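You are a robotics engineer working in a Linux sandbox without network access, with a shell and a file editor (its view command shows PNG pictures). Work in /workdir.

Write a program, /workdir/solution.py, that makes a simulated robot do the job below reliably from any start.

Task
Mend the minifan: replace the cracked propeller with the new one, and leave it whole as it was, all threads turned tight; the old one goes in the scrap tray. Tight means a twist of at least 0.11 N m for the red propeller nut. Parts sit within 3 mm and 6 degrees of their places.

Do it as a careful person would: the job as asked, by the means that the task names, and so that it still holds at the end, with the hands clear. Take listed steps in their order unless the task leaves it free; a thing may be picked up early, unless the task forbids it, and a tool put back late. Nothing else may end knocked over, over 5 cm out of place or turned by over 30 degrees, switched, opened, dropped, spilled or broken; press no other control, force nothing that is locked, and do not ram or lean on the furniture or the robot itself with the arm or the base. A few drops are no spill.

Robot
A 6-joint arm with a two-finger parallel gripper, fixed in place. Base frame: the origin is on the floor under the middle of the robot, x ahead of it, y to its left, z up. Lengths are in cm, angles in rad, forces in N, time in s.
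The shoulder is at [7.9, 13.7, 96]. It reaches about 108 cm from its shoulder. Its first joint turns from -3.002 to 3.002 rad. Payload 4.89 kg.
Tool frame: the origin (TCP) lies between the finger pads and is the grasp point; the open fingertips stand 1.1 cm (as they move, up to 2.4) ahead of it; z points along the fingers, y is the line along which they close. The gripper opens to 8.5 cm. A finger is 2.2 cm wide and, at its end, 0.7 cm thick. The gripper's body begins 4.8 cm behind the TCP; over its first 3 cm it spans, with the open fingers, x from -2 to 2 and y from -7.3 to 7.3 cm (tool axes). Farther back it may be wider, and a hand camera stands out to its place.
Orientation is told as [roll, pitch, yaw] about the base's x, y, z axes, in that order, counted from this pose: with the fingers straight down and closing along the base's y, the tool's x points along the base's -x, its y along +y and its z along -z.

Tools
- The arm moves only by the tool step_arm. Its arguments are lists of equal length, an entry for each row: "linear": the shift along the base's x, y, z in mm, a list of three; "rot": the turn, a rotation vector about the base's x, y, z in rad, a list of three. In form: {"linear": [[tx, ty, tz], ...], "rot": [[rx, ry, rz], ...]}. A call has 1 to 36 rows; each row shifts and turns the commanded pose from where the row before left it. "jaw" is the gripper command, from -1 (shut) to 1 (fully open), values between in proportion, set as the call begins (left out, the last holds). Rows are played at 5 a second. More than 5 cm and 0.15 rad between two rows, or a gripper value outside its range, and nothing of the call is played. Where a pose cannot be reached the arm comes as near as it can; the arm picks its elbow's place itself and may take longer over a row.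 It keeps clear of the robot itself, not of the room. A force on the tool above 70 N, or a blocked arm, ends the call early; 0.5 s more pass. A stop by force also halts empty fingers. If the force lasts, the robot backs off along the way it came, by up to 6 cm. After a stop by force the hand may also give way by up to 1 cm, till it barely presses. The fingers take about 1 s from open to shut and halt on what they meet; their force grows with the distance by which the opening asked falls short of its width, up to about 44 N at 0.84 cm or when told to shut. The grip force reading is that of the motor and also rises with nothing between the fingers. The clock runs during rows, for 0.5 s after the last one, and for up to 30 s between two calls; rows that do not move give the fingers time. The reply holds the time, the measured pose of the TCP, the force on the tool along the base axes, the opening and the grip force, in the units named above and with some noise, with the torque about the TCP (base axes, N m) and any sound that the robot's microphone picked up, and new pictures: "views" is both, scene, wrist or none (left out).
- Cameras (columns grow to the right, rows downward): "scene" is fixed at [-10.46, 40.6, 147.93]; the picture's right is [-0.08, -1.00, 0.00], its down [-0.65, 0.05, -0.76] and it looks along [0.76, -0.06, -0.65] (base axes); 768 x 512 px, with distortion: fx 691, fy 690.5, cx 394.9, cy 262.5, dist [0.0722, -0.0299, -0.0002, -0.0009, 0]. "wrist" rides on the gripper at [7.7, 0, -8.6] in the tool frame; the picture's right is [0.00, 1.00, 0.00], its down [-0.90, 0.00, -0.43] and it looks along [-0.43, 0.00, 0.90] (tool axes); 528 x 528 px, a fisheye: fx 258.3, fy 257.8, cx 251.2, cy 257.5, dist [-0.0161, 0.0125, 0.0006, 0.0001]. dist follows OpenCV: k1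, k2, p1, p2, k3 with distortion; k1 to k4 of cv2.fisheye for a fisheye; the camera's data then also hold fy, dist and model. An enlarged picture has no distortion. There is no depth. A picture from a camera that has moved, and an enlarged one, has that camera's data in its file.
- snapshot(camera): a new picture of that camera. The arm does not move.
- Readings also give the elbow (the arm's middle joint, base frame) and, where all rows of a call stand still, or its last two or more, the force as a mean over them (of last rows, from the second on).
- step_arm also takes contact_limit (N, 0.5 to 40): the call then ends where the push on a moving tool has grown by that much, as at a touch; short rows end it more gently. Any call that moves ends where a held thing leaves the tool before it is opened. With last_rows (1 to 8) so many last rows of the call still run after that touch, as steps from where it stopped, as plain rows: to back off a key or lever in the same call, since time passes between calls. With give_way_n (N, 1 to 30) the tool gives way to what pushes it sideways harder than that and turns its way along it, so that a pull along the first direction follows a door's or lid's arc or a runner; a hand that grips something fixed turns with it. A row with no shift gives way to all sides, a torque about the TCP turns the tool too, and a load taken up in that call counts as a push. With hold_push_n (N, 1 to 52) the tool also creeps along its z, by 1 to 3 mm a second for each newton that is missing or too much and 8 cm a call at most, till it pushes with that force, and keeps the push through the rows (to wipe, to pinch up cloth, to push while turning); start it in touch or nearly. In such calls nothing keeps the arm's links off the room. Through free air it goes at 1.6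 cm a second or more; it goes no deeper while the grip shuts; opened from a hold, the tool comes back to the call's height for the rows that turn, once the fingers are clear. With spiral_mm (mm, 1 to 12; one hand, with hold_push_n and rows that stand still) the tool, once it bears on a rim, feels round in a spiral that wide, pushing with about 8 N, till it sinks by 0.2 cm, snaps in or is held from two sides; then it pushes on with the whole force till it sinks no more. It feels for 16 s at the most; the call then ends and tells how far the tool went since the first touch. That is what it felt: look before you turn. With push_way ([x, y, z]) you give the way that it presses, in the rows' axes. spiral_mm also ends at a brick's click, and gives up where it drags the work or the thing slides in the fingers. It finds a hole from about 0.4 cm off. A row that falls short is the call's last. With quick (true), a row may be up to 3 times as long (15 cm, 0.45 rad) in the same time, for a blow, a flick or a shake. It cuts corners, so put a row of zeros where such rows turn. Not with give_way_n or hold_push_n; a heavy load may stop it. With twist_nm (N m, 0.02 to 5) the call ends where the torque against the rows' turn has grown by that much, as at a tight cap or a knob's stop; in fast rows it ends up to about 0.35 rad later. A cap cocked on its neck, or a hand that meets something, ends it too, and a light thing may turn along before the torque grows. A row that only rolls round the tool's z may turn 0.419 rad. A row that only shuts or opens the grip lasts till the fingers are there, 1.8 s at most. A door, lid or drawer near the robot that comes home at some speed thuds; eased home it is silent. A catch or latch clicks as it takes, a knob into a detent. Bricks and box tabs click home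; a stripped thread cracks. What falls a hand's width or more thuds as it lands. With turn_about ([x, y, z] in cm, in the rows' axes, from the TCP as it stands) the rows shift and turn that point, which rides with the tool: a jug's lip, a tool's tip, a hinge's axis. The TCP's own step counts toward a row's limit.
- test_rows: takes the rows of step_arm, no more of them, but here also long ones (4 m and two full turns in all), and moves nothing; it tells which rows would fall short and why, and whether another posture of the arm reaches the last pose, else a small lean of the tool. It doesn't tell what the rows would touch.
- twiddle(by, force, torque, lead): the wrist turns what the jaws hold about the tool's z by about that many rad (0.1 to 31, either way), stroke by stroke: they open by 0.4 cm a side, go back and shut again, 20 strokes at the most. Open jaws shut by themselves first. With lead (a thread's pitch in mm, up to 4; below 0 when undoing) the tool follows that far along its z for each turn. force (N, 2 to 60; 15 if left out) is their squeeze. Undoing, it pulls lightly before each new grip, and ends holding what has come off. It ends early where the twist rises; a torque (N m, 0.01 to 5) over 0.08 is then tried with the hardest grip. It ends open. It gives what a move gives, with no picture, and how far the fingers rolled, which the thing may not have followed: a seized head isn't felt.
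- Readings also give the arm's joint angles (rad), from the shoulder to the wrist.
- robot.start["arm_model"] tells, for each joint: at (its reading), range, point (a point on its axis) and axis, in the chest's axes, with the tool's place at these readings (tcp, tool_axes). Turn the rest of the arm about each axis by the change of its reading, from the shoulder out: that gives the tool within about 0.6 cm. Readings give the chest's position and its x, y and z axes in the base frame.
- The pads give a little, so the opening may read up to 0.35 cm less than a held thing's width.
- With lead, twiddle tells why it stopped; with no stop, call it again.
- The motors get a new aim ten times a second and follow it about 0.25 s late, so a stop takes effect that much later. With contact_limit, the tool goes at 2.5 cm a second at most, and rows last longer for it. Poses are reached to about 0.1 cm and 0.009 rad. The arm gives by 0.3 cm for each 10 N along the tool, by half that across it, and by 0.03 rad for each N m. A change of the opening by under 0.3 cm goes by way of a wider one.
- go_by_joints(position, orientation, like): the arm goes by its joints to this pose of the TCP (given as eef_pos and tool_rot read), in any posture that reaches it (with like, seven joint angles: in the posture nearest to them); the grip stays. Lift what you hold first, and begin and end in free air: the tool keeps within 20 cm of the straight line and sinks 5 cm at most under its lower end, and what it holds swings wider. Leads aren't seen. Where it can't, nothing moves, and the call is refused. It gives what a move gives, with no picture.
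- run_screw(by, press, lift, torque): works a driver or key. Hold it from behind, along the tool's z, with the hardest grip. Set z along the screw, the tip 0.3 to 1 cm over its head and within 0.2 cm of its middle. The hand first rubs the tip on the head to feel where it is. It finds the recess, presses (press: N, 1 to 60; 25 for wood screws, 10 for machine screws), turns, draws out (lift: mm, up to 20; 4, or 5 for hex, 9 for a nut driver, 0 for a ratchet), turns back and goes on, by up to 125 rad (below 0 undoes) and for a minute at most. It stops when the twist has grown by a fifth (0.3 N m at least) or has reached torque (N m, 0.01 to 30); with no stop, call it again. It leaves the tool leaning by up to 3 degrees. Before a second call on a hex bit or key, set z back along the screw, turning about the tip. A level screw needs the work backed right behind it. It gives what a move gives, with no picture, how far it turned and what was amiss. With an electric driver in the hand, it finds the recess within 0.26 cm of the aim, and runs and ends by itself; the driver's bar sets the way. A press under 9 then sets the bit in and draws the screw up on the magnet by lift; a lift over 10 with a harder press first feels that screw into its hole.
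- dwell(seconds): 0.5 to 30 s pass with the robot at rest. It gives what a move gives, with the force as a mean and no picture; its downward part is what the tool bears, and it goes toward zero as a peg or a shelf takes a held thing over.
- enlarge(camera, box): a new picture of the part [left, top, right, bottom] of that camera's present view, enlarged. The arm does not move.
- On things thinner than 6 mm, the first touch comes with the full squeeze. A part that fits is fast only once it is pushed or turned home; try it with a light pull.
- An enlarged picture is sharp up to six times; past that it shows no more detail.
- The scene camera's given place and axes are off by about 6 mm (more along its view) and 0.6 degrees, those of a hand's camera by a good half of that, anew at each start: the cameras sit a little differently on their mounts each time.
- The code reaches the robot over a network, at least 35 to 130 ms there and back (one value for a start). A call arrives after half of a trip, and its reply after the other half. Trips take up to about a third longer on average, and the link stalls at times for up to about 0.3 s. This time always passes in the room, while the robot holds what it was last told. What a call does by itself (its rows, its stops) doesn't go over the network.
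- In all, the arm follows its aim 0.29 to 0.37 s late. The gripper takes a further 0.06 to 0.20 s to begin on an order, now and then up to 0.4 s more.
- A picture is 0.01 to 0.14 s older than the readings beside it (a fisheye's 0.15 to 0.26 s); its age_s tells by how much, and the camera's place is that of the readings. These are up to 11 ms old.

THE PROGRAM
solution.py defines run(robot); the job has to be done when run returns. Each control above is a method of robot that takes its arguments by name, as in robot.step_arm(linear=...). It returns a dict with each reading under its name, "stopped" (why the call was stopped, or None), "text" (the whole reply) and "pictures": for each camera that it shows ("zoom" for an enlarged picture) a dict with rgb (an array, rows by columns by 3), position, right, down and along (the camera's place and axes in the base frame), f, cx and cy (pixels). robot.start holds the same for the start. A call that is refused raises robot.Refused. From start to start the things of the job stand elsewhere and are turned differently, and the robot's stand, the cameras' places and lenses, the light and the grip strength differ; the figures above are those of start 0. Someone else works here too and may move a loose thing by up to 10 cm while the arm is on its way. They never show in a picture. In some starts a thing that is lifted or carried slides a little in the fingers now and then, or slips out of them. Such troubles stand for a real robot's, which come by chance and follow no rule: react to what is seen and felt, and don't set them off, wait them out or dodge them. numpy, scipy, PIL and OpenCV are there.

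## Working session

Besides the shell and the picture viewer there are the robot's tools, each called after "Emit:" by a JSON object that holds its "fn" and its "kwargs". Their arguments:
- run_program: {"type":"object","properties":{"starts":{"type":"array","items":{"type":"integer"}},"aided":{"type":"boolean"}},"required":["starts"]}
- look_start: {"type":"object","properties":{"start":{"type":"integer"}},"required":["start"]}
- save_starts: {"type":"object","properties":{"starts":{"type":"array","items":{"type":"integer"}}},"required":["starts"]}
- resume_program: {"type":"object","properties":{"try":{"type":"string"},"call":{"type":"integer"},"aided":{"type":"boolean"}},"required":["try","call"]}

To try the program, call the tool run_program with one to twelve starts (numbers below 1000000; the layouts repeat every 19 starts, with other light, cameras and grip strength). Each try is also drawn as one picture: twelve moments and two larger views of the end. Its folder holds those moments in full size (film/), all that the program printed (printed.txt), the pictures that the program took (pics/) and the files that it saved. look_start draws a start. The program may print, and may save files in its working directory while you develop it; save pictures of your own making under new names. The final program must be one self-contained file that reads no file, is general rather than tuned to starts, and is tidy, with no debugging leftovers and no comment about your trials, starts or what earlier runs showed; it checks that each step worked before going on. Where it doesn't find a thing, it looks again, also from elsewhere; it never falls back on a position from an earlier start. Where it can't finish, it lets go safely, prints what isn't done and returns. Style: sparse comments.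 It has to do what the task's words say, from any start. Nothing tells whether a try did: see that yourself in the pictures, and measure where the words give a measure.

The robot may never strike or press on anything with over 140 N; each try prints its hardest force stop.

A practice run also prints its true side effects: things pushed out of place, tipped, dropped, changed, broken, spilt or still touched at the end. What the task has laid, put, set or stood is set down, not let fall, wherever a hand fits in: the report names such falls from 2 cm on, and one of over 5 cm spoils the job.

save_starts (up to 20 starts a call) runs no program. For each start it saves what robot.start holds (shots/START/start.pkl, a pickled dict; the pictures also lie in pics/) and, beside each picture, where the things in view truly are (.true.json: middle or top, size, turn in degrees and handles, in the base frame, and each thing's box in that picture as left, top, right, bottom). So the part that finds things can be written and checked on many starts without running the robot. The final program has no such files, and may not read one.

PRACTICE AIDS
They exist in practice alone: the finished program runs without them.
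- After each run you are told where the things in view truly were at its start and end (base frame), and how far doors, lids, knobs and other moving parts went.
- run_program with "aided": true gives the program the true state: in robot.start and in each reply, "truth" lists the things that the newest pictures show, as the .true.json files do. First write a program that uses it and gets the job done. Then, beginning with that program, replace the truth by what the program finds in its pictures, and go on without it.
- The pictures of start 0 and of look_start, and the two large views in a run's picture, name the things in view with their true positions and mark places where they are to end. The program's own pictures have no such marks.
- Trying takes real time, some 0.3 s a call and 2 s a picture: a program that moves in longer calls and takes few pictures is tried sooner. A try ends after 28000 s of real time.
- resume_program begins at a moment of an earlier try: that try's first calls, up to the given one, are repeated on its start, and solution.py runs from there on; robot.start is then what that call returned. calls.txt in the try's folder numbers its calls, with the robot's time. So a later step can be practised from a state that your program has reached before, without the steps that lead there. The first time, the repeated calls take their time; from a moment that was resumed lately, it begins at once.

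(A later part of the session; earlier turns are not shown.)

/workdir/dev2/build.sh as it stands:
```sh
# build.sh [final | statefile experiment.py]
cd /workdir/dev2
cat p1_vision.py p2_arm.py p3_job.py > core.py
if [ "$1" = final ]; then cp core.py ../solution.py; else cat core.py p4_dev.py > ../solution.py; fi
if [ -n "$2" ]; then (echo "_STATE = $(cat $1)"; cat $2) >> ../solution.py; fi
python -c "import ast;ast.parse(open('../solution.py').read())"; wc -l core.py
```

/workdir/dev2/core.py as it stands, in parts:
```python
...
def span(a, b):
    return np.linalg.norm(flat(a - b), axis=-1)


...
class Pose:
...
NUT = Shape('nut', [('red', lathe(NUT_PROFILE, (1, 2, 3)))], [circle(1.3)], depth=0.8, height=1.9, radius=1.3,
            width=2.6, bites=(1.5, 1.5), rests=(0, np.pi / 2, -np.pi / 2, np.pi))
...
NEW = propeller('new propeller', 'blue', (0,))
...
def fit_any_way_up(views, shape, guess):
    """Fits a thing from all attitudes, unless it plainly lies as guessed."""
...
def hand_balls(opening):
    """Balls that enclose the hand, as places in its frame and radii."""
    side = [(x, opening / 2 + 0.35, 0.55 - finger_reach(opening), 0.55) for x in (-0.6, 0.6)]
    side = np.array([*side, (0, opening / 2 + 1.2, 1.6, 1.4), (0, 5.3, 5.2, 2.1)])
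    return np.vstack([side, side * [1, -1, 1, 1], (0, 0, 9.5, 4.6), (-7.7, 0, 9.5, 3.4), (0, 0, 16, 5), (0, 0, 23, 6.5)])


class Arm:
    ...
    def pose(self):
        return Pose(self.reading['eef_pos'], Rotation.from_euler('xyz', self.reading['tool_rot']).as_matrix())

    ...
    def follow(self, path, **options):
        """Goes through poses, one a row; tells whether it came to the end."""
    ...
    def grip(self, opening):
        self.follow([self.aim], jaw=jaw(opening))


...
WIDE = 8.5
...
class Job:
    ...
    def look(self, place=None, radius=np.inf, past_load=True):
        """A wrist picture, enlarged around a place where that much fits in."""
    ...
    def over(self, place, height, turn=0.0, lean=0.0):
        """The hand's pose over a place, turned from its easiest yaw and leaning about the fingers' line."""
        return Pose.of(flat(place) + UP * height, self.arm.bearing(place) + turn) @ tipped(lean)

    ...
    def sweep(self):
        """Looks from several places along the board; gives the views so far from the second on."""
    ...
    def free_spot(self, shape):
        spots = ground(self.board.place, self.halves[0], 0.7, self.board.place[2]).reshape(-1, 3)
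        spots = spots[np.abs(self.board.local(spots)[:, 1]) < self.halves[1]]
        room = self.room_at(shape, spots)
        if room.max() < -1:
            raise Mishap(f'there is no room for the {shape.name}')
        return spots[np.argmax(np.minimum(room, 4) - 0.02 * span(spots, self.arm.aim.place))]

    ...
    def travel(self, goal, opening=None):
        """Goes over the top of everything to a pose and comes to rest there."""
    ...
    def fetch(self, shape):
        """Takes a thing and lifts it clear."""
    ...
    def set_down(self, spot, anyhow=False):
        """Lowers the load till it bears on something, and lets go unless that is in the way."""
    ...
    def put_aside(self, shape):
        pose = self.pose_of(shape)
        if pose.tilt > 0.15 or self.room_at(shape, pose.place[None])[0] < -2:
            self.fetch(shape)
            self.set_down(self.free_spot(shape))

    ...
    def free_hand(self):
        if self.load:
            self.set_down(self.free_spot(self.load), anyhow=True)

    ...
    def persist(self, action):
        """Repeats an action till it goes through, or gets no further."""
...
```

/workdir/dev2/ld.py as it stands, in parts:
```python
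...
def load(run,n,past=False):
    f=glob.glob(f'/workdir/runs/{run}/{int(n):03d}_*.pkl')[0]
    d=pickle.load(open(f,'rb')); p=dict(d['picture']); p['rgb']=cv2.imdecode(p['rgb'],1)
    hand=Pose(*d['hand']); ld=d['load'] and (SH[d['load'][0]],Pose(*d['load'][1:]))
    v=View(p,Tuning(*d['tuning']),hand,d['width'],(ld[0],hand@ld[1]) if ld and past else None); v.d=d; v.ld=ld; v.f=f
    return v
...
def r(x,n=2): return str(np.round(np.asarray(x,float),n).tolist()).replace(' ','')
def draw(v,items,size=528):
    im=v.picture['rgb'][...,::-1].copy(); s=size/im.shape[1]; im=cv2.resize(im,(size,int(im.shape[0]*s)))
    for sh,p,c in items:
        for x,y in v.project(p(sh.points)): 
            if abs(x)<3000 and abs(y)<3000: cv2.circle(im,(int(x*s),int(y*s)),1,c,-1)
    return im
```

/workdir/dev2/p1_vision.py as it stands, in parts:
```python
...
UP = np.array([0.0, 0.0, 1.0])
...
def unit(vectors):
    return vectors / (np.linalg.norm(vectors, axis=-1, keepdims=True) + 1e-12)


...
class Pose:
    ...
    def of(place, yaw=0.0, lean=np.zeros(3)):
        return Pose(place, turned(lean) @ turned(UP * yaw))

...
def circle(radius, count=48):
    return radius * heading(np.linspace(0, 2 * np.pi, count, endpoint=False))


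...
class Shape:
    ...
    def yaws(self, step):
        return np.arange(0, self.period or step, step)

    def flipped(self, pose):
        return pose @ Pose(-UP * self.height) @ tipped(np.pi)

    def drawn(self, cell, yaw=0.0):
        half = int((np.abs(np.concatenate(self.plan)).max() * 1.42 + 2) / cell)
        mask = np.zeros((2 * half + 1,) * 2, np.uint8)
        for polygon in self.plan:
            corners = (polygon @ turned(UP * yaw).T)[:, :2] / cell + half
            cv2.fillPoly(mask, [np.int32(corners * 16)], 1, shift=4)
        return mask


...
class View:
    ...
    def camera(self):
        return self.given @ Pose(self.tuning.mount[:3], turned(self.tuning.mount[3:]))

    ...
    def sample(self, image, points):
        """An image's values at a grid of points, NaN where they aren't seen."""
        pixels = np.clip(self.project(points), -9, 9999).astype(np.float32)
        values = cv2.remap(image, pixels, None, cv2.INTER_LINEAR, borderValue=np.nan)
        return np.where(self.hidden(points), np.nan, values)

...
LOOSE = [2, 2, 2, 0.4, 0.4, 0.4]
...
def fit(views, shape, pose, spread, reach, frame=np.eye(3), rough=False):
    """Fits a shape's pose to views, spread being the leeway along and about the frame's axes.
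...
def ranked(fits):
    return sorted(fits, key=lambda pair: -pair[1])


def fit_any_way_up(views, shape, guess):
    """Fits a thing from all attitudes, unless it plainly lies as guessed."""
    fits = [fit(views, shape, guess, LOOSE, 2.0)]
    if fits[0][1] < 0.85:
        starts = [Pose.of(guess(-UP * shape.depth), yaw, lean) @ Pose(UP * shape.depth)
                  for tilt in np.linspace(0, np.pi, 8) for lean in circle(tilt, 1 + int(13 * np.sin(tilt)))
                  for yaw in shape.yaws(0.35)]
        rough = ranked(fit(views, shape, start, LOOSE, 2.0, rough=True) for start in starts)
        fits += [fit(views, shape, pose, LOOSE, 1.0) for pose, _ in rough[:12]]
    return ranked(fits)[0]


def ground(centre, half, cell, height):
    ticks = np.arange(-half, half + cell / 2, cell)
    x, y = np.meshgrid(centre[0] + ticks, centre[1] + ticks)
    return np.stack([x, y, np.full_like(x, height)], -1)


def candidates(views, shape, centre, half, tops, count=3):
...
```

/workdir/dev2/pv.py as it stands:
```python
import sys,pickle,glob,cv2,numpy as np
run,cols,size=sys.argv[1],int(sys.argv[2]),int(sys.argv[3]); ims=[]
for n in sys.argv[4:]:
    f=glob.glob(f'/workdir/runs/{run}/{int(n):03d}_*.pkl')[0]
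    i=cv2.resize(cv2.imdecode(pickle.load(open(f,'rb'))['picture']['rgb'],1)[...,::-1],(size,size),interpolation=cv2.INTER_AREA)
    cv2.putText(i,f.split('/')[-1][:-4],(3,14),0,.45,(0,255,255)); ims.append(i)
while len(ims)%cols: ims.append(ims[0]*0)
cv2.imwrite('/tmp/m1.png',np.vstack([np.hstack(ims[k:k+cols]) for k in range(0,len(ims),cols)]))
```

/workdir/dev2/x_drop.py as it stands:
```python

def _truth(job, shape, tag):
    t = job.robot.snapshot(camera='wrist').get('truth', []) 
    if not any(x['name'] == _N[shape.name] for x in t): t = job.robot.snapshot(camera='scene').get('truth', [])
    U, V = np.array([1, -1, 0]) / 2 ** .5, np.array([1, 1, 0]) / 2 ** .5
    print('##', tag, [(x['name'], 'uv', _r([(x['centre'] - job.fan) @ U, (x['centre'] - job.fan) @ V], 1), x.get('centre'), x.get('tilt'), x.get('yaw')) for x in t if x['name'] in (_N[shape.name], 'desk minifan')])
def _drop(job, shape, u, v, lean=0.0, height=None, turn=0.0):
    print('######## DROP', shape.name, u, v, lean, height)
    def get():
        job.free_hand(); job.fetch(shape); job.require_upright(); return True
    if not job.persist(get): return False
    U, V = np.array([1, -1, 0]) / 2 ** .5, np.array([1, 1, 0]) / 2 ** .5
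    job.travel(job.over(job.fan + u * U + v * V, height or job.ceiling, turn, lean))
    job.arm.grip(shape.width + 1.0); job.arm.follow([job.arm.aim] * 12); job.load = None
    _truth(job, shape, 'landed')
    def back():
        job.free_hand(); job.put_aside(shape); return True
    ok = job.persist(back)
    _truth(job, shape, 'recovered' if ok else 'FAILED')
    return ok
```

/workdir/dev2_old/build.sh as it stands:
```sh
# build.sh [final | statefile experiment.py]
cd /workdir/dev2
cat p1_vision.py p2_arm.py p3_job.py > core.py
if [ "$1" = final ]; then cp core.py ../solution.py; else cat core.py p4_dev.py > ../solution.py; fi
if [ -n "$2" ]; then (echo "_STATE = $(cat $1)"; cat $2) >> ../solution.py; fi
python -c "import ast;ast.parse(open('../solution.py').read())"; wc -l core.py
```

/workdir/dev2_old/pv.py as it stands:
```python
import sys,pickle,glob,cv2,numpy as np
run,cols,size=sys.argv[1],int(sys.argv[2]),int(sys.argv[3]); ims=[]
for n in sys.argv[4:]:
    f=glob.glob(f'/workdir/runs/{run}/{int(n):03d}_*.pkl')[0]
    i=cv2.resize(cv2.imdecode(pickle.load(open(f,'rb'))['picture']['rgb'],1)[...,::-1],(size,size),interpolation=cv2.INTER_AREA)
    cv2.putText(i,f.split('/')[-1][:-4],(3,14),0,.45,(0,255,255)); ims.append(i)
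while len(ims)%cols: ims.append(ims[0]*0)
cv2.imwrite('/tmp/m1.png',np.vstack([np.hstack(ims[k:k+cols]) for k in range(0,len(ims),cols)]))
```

View /tmp/m1.png

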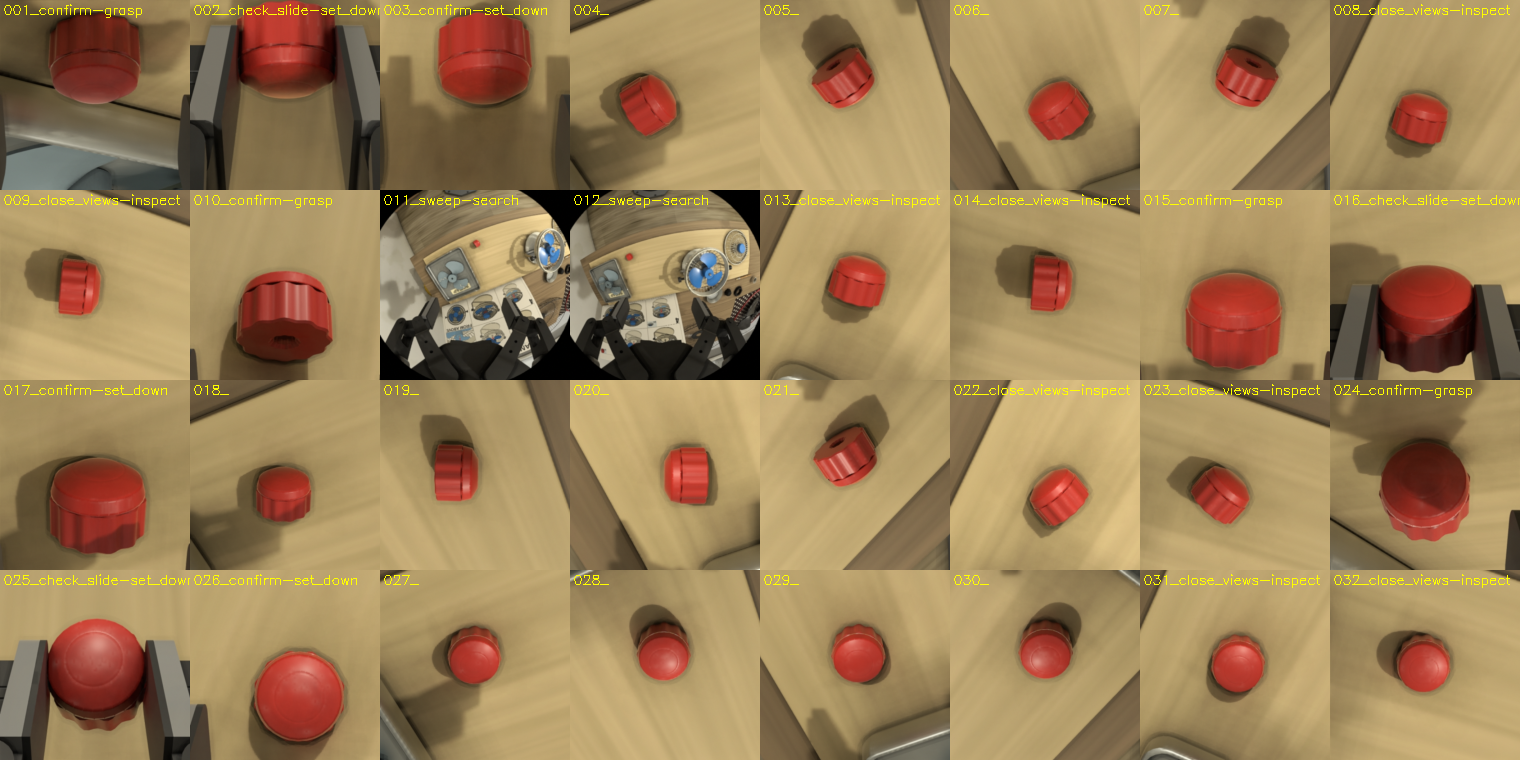

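```bash
cd /workdir && grep -B9 '## mishap' runs/018_start9/printed.txt | cut -c1-200; sed -n '/PIC 24/,/PIC 25/p' runs/018_start9/printed.txt | cut -c1-200; cd dev2; cat > u10.py <<'E'
from ld import *
for n in (1,10,15,24):
    v=load('018_start9',n); print(n,r(v.hand.place),'axis',r(v.hand.axis),'lean about y %.2f'%np.arctan2(-v.hand.turn[2,0],v.hand.turn[2,2]))
E
python u10.py
```

```text
    ANY inspect nut [71.8,42.9,74.45] from [71.9,42.8,74.2] axis [-0.85,0.53,-0.03] tilt 91.9 q 0.84 ERR [-0.8,0.5,-1.55] truetilt 90
    fit inspect nut [72.08,42.76,75.46] moved [0.28,-0.14,1.01] tilt 0.0 q 0.09 ERR [-0.52,0.36,-0.54] truetilt 90
 342.1 travel<grasp n19 j [75.95,39.03,91.29] y-0.38 e[0.04,-0.01,-0.01] F[-0.6,0.3,0.6] T-0.02 w4.24  
 349.1 travel<grasp n7 cj [76.04,39.06,76.96] y-0.38 e[0.13,0.02,0.0] F[0.0,-0.4,0.0] T0.01 w4.24  
  PIC 10 confirm<grasp
    fit confirm<grasp nut [71.77,42.9,74.23] moved [-0.14,0.09,-0.0] tilt 88.8 q 0.99 ERR [-0.83,0.5,-1.77] truetilt 90
 350.1 grasp<fetch n1  [75.39,39.71,76.56] y-0.38 e[0.1,0.1,0.01] F[0.1,0.0,-0.2] T0.02 w4.24  
 351.9 grasp<fetch n5 c [74.43,40.71,75.82] y-0.38 e[0.47,-0.25,0.39] F[-0.2,-0.2,0.8] T-0.01 w4.24 row 5: the force on the tool  
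 352.8 grasp<fetch n1  [75.85,39.31,76.97] y-0.37 e[0.08,0.19,0.01] F[0.0,0.4,0.8] T0.00 w4.31  
## mishap the fingers met something over the nut
  PIC 24 confirm<grasp
    fit confirm<grasp nut [72.01,42.33,74.17] moved [0.27,0.02,0.0] tilt 90.0 q 0.90 ERR [-0.59,-0.27,-1.83] truetilt 89
 446.2 grasp<fetch n1  [69.92,41.82,77.79] y0.34 e[-0.19,-0.23,-0.09] F[-0.3,-0.5,-0.1] T-0.01 w4.21  
 447.9 grasp<fetch n5 c [71.39,42.18,76.03] y0.34 e[0.01,-0.12,-0.07] F[0.6,-0.4,0.0] T0.01 w4.21  
 449.4 grasp<fetch n1 j [71.38,42.18,76.04] y0.34 e[0.0,-0.11,-0.05] F[0.8,-0.3,1.4] T-0.06 w2.56  
 451.3 fetch n6  [71.27,41.98,91.16] y0.34 e[-0.11,-0.3,-0.14] F[0.1,-0.5,0.1] T-0.01 w2.56  
 456.5 travel<set_down n20  [74.11,41.05,91.23] y-0.78 e[0.16,-0.14,-0.07] F[0.1,-0.7,-0.1] T0.00 w2.56  
 462.7 travel<set_down n6 c [74.1,41.1,78.97] y-0.78 e[0.15,-0.09,-0.13] F[-0.1,0.6,0.3] T0.00 w2.56  
  PIC 25 check_slide<set_down
1 [72.53,42.39,78.25] axis [-0.55,0.12,0.83] lean about y -0.60
10 [76.04,39.06,76.96] axis [0.6,-0.61,0.51] lean about y 0.99
15 [72.92,42.41,79.2] axis [0.01,0.06,1.0] lean about y -0.02
24 [69.21,41.61,78.42] axis [-0.58,-0.12,0.81] lean about y -0.62
```

```bash
cd /workdir/dev2 && cat x_drop.py > x4.py; cat >> x4.py <<'E'
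def _experiment(job):
    U, V = np.array([1, -1, 0]) / 2 ** .5, np.array([1, 1, 0]) / 2 ** .5
    job.fetch(NUT)
    job.travel(job.over(job.fan + 3.5 * U - 1 * V, job.ceiling))
    job.arm.grip(3.6); job.arm.follow([job.arm.aim] * 12); job.load = None
    _truth(job, NUT, 'landed')
    for turn in (0, 1.57, -1.57):
        job.travel(job.over(job.fan, job.ceiling, turn), WIDE); job.look(job.fan, 9)
    for views in job.sweep(): pass
    job.fetch(NEW); job.set_down(job.free_spot(NEW))
    _truth(job, NUT, 'after')
    for turn in (0, 1.57, -1.57):
        job.travel(job.over(job.fan, job.ceiling, turn), WIDE); job.look(job.fan, 9)
    job.travel(job.over(job.fan - 16 * V, 82, 0, -0.6), WIDE); job.look()
    job.travel(job.over(job.fan - 22 * V, 80, 0, -0.6), WIDE); job.look()
    def back():
        job.free_hand(); job.put_aside(NUT); return True
    global ATTEMPTS
    ATTEMPTS = 3
    job.persist(back)
    _truth(job, NUT, 'end')
E
sh build.sh ../runs/016_start9/state_149_start_nut.txt x4.py
```

```text
1156 core.py
```

Emit:
{"fn": "resume_program", "kwargs": {"try": "016_start9", "call": 149, "aided": true}}

```text
start 9: the program ran to its end; ended at 507 s after 115 calls; force stops 0; side effects: desk fan is still touched; picture: runs/019_start9/film.png
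truly, at the start (base frame, cm): new propeller middle [76.3, 52.7, 74.1], turned -45.0 degrees; red propeller nut middle [61.8, 67.6, 84.1], turned -45.0 degrees; small wire guard middle [61.8, 67.6, 85.0], turned -45.0 degrees; cracked propeller middle [61.8, 67.2, 81.9], turned -45.0 degrees; scrap tray top [88.0, 38.6, 73.3], turned -45.0 degrees
truly, at the end (base frame, cm): new propeller middle [64.2, 49.9, 74.1], turned -56.0 degrees; red propeller nut middle [60.9, 63.0, 81.2], turned -66.0 degrees; small wire guard middle [42.0, 79.3, 75.1], turned -30.0 degrees; cracked propeller middle [88.1, 38.0, 74.5], turned -69.0 degrees; scrap tray top [88.3, 38.3, 73.3], turned -44.0 degrees; desk minifan middle [61.8, 67.6, 78.4], turned -44.0 degrees; repair board middle [65.4, 61.2, 72.4], turned -45.0 degrees; steel parts dish middle [67.8, 84.9, 73.3], turned -45.0 degrees; spinner nut middle [62.2, 93.4, 73.3], turned -45.0 degrees; right table drawer middle [78.5, 50.6, 61.1], slid to 0.0 (shut 0.0, open 30.0); grease brush middle [48.4, 97.9, 72.4], turned -45.0 degrees; scrap tray middle [88.3, 38.3, 74.0], turned -44.0 degrees; guard nut middle [57.2, 101.1, 72.8], turned -45.0 degrees; minifan leaflet middle [99.1, 58.8, 85.3], turned -45.0 degrees
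truly, parts that move: right table drawer slides from 0 (shut) to 300 (open) mm: 0 at the start, 0 to 0 on the way, 0 at the end; left table drawer slides from 0 (shut) to 300 (open) mm: 0 at the start, 0 to 0 on the way, 0 at the end; rim ring clip turns from 0 (shut) to 80 (open) degrees: 80 at the start, 80 to 80 on the way, 80 at the end
6,61.96,99.94] y0.42 e[-0.09,-0.16,-0.06] F[0.0,0.4,0.0] T0.00 w4.16  
 470.3 travel<sweep n11 j [57.43,64.87,99.86] y0.74 e[0.01,-0.11,-0.14] F[-0.2,0.1,1.0] T0.04 w8.48  
  PIC 35 sweep<search
 472.5 travel<sweep n7 j [68.52,54.04,99.54] y0.54 e[-0.16,0.2,-0.46] F[0.1,0.1,-0.3] T-0.02 w8.48  
  PIC 36 sweep<search
    fit spot_on_board<search fan [61.63,67.6,84.0] moved [0.04,-0.26,0.0] tilt 0.0 q 0.80 ERR [-0.17,0.0,-0.0] truetilt 0
    ANY search<pose_of nut [60.9,63.0,81.87] from [61.2,63.7,80.8] axis [-0.28,-0.21,0.94] tilt 20.7 q 0.76 ERR [-0.0,0.0,-0.73] truetilt 89
    ANY search<pose_of nut [29.66,110.17,87.32] from [30.4,109.5,86.8] axis [-0.55,0.51,0.66] tilt 48.8 q 0.74 ERR [-31.24,47.17,4.72] truetilt 89
    ANY search<pose_of nut [31.02,106.65,88.83] from [31.8,106.0,88.3] axis [-0.56,0.5,0.66] tilt 48.4 q 0.79 ERR [-29.88,43.65,6.23] truetilt 89
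 483.1 travel<close_views n15  [26.6,86.55,95.35] y0.52 e[0.28,-0.04,-0.43] F[-0.5,0.0,1.0] T0.02 w8.48  
  PIC 37 close_views<inspect
 486.6 travel<close_views n14  [26.46,86.65,95.67] y1.91 e[0.14,0.06,-0.11] F[-0.3,-1.5,0.3] T0.01 w8.48  
  PIC 38 close_views<inspect
    ANY inspect<search nut [31.02,106.65,88.83] from [31.0,106.7,88.8] axis [-0.56,0.5,0.66] tilt 48.4 q 0.00 ERR [-29.88,43.65,6.23] truetilt 89
    fit inspect<search nut [31.02,106.65,88.83] moved [0.0,0.0,0.0] tilt 0.0 q 0.00 ERR [-29.88,43.65,6.23] truetilt 89
 493.2 travel<close_views n17  [61.19,62.93,91.14] y-0.01 e[0.29,-0.07,-0.16] F[0.6,-0.2,0.5] T-0.03 w8.48  
  PIC 39 close_views<inspect
 496.7 travel<close_views n14  [61.09,62.93,91.25] y1.39 e[0.19,-0.07,-0.05] F[-0.1,-0.3,0.6] T0.01 w8.48  
  PIC 40 close_views<inspect
    ANY inspect<search nut [60.07,62.68,81.19] from [60.9,63.0,81.9] axis [-0.92,-0.39,-0.06] tilt 93.4 q 0.88 ERR [-0.83,-0.32,-1.41] truetilt 89
    fit inspect<search nut [59.15,62.21,83.23] moved [-0.92,-0.47,2.05] tilt 0.0 q 0.07 ERR [-1.75,-0.79,0.63] truetilt 89
 503.1 travel<grasp n13 j [57.55,62.01,91.33] y0.43 e[0.06,-0.06,0.03] F[-0.5,-1.1,-0.1] T-0.01 w4.23  
 506.7 travel<grasp n5 cj [57.31,61.95,85.24] y0.43 e[-0.18,-0.12,-0.15] F[0.3,-0.8,2.2] T-0.01 w4.23  
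  PIC 41 confirm<grasp
    fit confirm<grasp nut [60.18,62.79,81.19] moved [0.11,0.1,0.0] tilt 93.4 q 0.35 ERR [-0.72,-0.21,-1.41] truetilt 89
Trying again: the nut is not where it was.
## end [('red propeller nut', 'uv', '[2.6,-3.9]', [60.9, 63.0, 81.2], 89, -66.0), ('desk minifan', 'uv', '[-0.1,0.0]', [61.8, 67.6, 78.4], 0, -44.0)]
```

```bash
cd /workdir && grep -E '^##|Trying|Traceback|Error|SLIDE|heard|ANY|fit conf' runs/019_start9/printed.txt | cut -c1-200 | head -40; python dev2/pv.py 019_start9 4 380 2 3 4 5 12 13 14 15 16 17 18 19
```

```text
    fit confirm<grasp nut [75.42,41.9,74.8] moved [0.01,0.02,0.0] tilt 0.0 q 0.94 ERR [-0.08,0.1,-0.0] truetilt 0
## landed [('red propeller nut', 'uv', '[2.6,-3.9]', [60.9, 63.0, 81.2], 88, -66.0), ('desk minifan', 'uv', '[-0.1,0.0]', [61.8, 67.6, 78.4], 0, -44.0)]
    fit confirm<grasp new propeller [61.73,67.62,83.09] moved [-0.03,0.06,-0.0] tilt 0.0 q 0.93 ERR [-0.04,0.05,-0.01] truetilt 0
    SLIDE new propeller [0.07,0.0,-1.47] tilt 0.2 was [0.07,0.0,-1.47] true [0.14,-0.02,-1.4] 1
    fit confirm<set_down new propeller [64.3,50.18,75.3] moved [-0.03,-0.11,0.0] tilt 0.2 q 0.98 ERR [-0.04,-0.07,0.0] truetilt 0
## after [('red propeller nut', 'uv', '[2.6,-3.9]', [60.9, 63.0, 81.2], 89, -66.0), ('desk minifan', 'uv', '[-0.1,0.0]', [61.8, 67.6, 78.4], 0, -44.0)]
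    ANY search<pose_of nut [61.92,63.55,81.38] from [61.2,63.7,80.8] axis [0.88,0.41,0.25] tilt 75.8 q 0.79 ERR [1.02,0.55,-1.22] truetilt 89
    ANY search<pose_of nut [28.47,113.28,85.65] from [29.0,113.0,85.3] axis [-0.28,0.26,0.93] tilt 22.3 q 0.81 ERR [-32.43,50.28,3.05] truetilt 89
    ANY search<pose_of nut [31.36,106.65,88.66] from [31.8,106.4,88.3] axis [-0.27,0.26,0.93] tilt 22.1 q 0.83 ERR [-29.54,43.65,6.06] truetilt 89
    ANY inspect<search nut [31.36,106.65,88.66] from [31.4,106.7,88.7] axis [-0.27,0.26,0.93] tilt 22.1 q 0.00 ERR [-29.54,43.65,6.06] truetilt 89
    ANY inspect<search nut [28.47,113.28,85.65] from [28.5,113.3,85.6] axis [-0.28,0.26,0.93] tilt 22.3 q 0.00 ERR [-32.43,50.28,3.05] truetilt 89
    ANY inspect<search nut [60.01,62.69,81.23] from [61.9,63.6,81.4] axis [-0.93,-0.37,-0.04] tilt 92.3 q 0.81 ERR [-0.89,-0.31,-1.37] truetilt 89
    fit confirm<grasp nut [60.07,62.75,81.23] moved [0.06,0.06,0.0] tilt 92.3 q 0.42 ERR [-0.83,-0.25,-1.37] truetilt 89
Trying again: the nut is not where it was.
    ANY search<pose_of nut [60.89,63.02,81.93] from [61.2,63.7,80.8] axis [-0.28,-0.19,0.94] tilt 19.7 q 0.79 ERR [-0.01,0.02,-0.67] truetilt 89
    ANY search<pose_of nut [29.69,110.18,87.32] from [30.4,109.5,86.8] axis [-0.55,0.51,0.67] tilt 48.2 q 0.81 ERR [-31.21,47.18,4.72] truetilt 89
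    ANY search<pose_of nut [28.82,113.44,85.69] from [29.0,113.0,85.3] axis [-0.36,0.23,0.9] tilt 25.2 q 0.86 ERR [-32.08,50.44,3.09] truetilt 89
    ANY inspect<search nut [28.82,113.44,85.69] from [28.8,113.4,85.7] axis [-0.36,0.23,0.9] tilt 25.2 q 0.00 ERR [-32.08,50.44,3.09] truetilt 89
    ANY inspect<search nut [29.69,110.18,87.32] from [29.7,110.2,87.3] axis [-0.55,0.51,0.67] tilt 48.2 q 0.00 ERR [-31.21,47.18,4.72] truetilt 89
    ANY inspect<search nut [60.04,62.68,81.22] from [60.9,63.0,81.9] axis [-0.92,-0.38,-0.06] tilt 93.3 q 0.80 ERR [-0.86,-0.32,-1.38] truetilt 89
    fit confirm<grasp nut [60.08,62.71,81.22] moved [0.04,0.03,0.0] tilt 93.3 q 0.42 ERR [-0.82,-0.29,-1.38] truetilt 89
Trying again: the nut is not where it was.
    ANY search<pose_of nut [60.9,63.0,81.87] from [61.2,63.7,80.8] axis [-0.28,-0.21,0.94] tilt 20.7 q 0.76 ERR [-0.0,0.0,-0.73] truetilt 89
    ANY search<pose_of nut [29.66,110.17,87.32] from [30.4,109.5,86.8] axis [-0.55,0.51,0.66] tilt 48.8 q 0.74 ERR [-31.24,47.17,4.72] truetilt 89
    ANY search<pose_of nut [31.02,106.65,88.83] from [31.8,106.0,88.3] axis [-0.56,0.5,0.66] tilt 48.4 q 0.79 ERR [-29.88,43.65,6.23] truetilt 89
    ANY inspect<search nut [31.02,106.65,88.83] from [31.0,106.7,88.8] axis [-0.56,0.5,0.66] tilt 48.4 q 0.00 ERR [-29.88,43.65,6.23] truetilt 89
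    ANY inspect<search nut [60.07,62.68,81.19] from [60.9,63.0,81.9] axis [-0.92,-0.39,-0.06] tilt 93.4 q 0.88 ERR [-0.83,-0.32,-1.41] truetilt 89
    fit confirm<grasp nut [60.18,62.79,81.19] moved [0.11,0.1,0.0] tilt 93.4 q 0.35 ERR [-0.72,-0.21,-1.41] truetilt 89
Trying again: the nut is not where it was.
## end [('red propeller nut', 'uv', '[2.6,-3.9]', [60.9, 63.0, 81.2], 89, -66.0), ('desk minifan', 'uv', '[-0.1,0.0]', [61.8, 67.6, 78.4], 0, -44.0)]
```

View /tmp/m1.png

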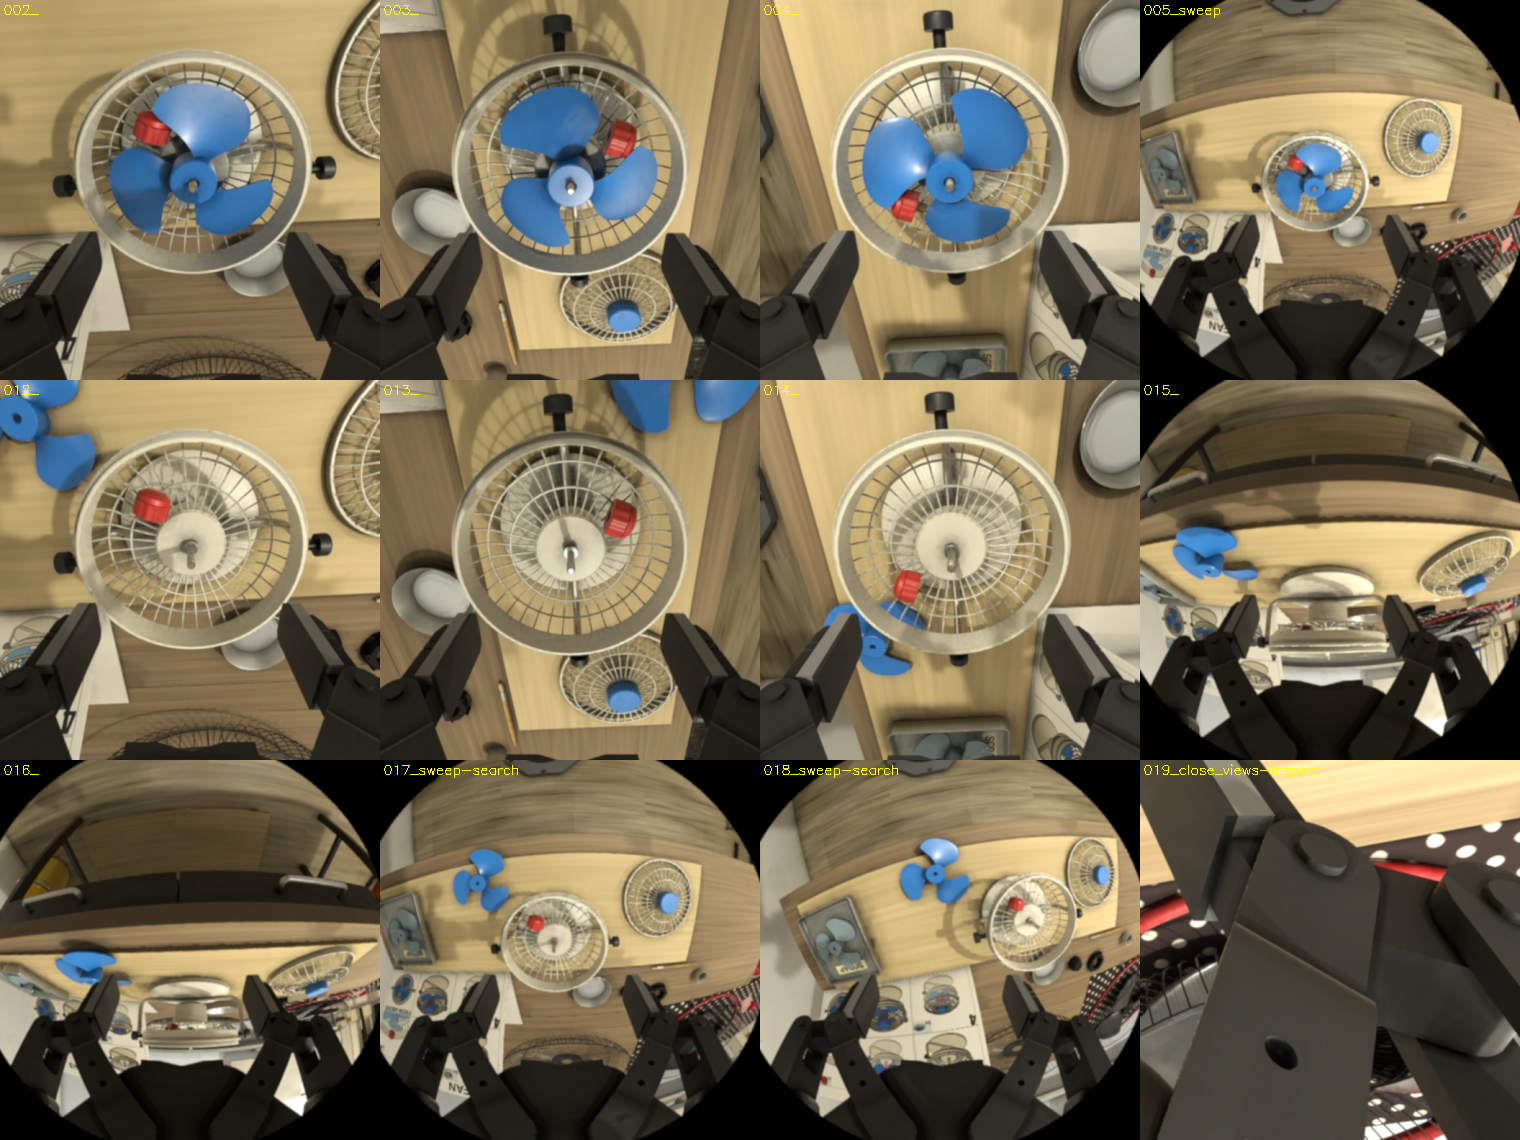

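```bash
cd /workdir/dev2 && cat > u11.py <<'E'
from ld import *
ims=[]
vs=[load('019_start9',n) for n in (39,40,41)]
p,q=fit_any_way_up(vs[:2],NUT,Pose([60.9,63,81.9])); print(r(p.place),r(p.axis),q)
ims=[draw(v,[(NUT,p,(0,255,0))],500) for v in vs]
h=vs[2].hand; print(r(h.place),r(h.axis),h.yaw)
b=hand_balls(4.2); c=h(b[:,:3]); fan=np.array([61.8,67.6,84])
print(r(np.c_[span(c,fan),c[:,2],b[:,3]],1))
cv2.imwrite('/tmp/m1.png',np.hstack(ims))
E
python u11.py
```

```text
[60.07,62.68,81.19] [-0.92,-0.39,-0.06] 0.872
[57.31,61.95,85.24] [-0.61,-0.17,0.78] 0.4284511034705115
[[5.9,83.3,0.6],[4.9,84.1,0.6],[7.3,86.2,1.4],[9.8,88.7,2.1],[8.4,83.8,0.6],[7.7,84.6,0.6],[9.9,86.8,1.4],[12.7,89.8,2.1],[12.6,92.6,4.6],[18.6,87.8,3.4],[16.5,97.6,5.0],[20.8,103.1,6.5]]
```

View /tmp/m1.png

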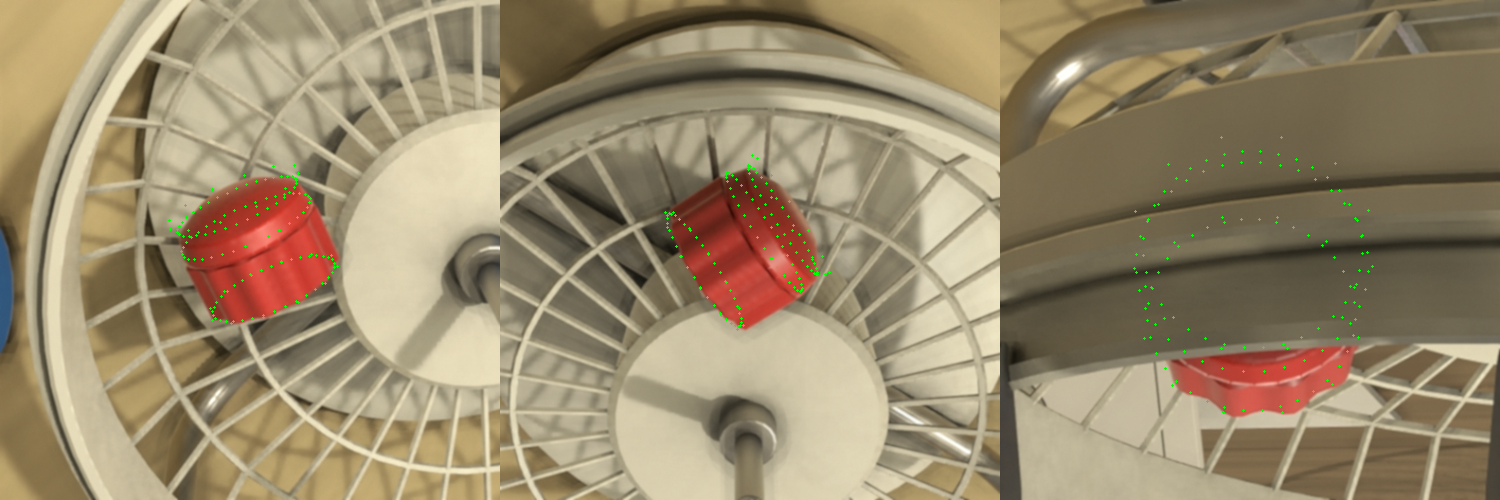

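```bash
cd /workdir/dev2 && python - <<'E'
s=open('p1_vision.py').read()
s=s.replace('''    """Fits a thing from all attitudes, unless it plainly lies as guessed."""
    fits = [fit(views, shape, guess, LOOSE, 2.0)]
    if fits[0][1] < 0.85:
        starts = [Pose.of(guess(-UP * shape.depth), yaw, lean) @ Pose(UP * shape.depth)
                  for tilt in np.linspace(0, np.pi, 8) for lean in circle(tilt, 1 + int(13 * np.sin(tilt)))
                  for yaw in shape.yaws(0.35)]
        rough = ranked(fit(views, shape, start, LOOSE, 2.0, rough=True) for start in starts)
        fits += [fit(views, shape, pose, LOOSE, 1.0) for pose, _ in rough[:12]]
    return ranked(fits)[0]
''','''    """Fits a thing from all attitudes, unless it plainly lies as guessed."""
    first = fit(views, shape, guess, LOOSE, 2.0)
    if first[1] > 0.85:
        return first
    starts = [shape.rolled(guess, yaw, lean) for tilt in np.linspace(0, np.pi, 8)
              for lean in circle(tilt, 1 + int(13 * np.sin(tilt))) for yaw in shape.yaws(0.35)]
    rough = ranked(fit(views, shape, start, LOOSE, 2.0, rough=True) for start in starts)
    best = ranked(fit(views, shape, pose, LOOSE, 1.0) for pose, _ in rough[:12])[0]
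    return best if best[1] > first[1] + 0.05 else first


def shows_hole(view, pose):
    """Whether there is a dark spot near the middle of a pose's top face."""
    spots = ground(np.zeros(3), 0.35, 0.07, 0).reshape(-1, 1, 3)
    inner, outer = (view.sample(view.light, pose(spots + circle(radius, 16))) for radius in (0.12, 0.5))
    return np.nan_to_num(np.percentile(outer, 15, axis=1) - inner.mean(1)).max() > 0.12
''')
s=s.replace('''    def drawn(self, cell, yaw=0.0):''','''    def rolled(self, pose, yaw, lean):
        """Another attitude with the same middle."""
        return Pose.of(pose(-UP * self.depth), yaw, lean) @ Pose(UP * self.depth)

    def drawn(self, cell, yaw=0.0):''')
open('p1_vision.py','w').write(s)
E
sh build.sh && cat > u12.py <<'E'
from ld import *
def score(view,pose):
    spots = ground(np.zeros(3), 0.35, 0.07, 0).reshape(-1, 1, 3)
    inner, outer = (view.sample(view.light, pose(spots + circle(radius, 16))) for radius in (0.12, 0.5))
    return np.nan_to_num(np.percentile(outer, 15, axis=1) - inner.mean(1)).max()
for grp,g in (((4,5,6,7,8,9,10,13,14),Pose.of([71.8,42.9,74.2],0,np.cross(UP,[-.85,.53,0])*np.pi/2)),((18,19,20,21,22,23,24),Pose.of([71.9,42.3,74.2],0,np.cross(UP,[-.92,-.38,0])*np.pi/2)),((26,27,28,29,30,31,32),Pose([73.55,42.5,74.8]))):
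    vs=[load('018_start9',n) for n in grp]; p,q=fit(vs,NUT,g,LOOSE,1.0); print(r(p.place),r(p.axis),q)
    for n,v in zip(grp,vs):
        c=unit(v.camera.place-p.place)@p.axis; e=p if c>0 else NUT.flipped(p)
        print('  ',n,'cos %.2f'%c,'score %.2f'%score(v,e))
E
python u12.py
```

```text
1167 core.py
[71.82,42.86,74.27] [-0.86,0.52,-0.02] 0.8293515358361775
   4 cos 0.25 score -0.01
   5 cos -0.39 score 0.73
   6 cos 0.35 score 0.01
   7 cos -0.44 score 0.76
   8 cos 0.25 score -0.01
   9 cos -0.04 score 0.01
   10 cos -0.53 score 0.59
   13 cos 0.21 score -0.01
   14 cos -0.08 score -0.00
[71.68,42.27,74.35] [-0.93,-0.38,-0.01] 0.771889400921659
   18 cos 0.45 score -0.00
   19 cos -0.02 score 0.03
   20 cos 0.01 score -0.01
   21 cos -0.41 score 0.81
   22 cos 0.22 score -0.01
   23 cos 0.21 score -0.02
   24 cos 0.89 score 0.02
[73.55,42.53,74.75] [-0.04,0.05,1.0] 0.871031746031746
   26 cos 1.00 score -0.07
   27 cos 0.89 score -0.04
   28 cos 0.85 score -0.08
   29 cos 0.92 score -0.01
   30 cos 0.87 score -0.10
   31 cos 0.97 score -0.02
   32 cos 0.95 score -0.06
```

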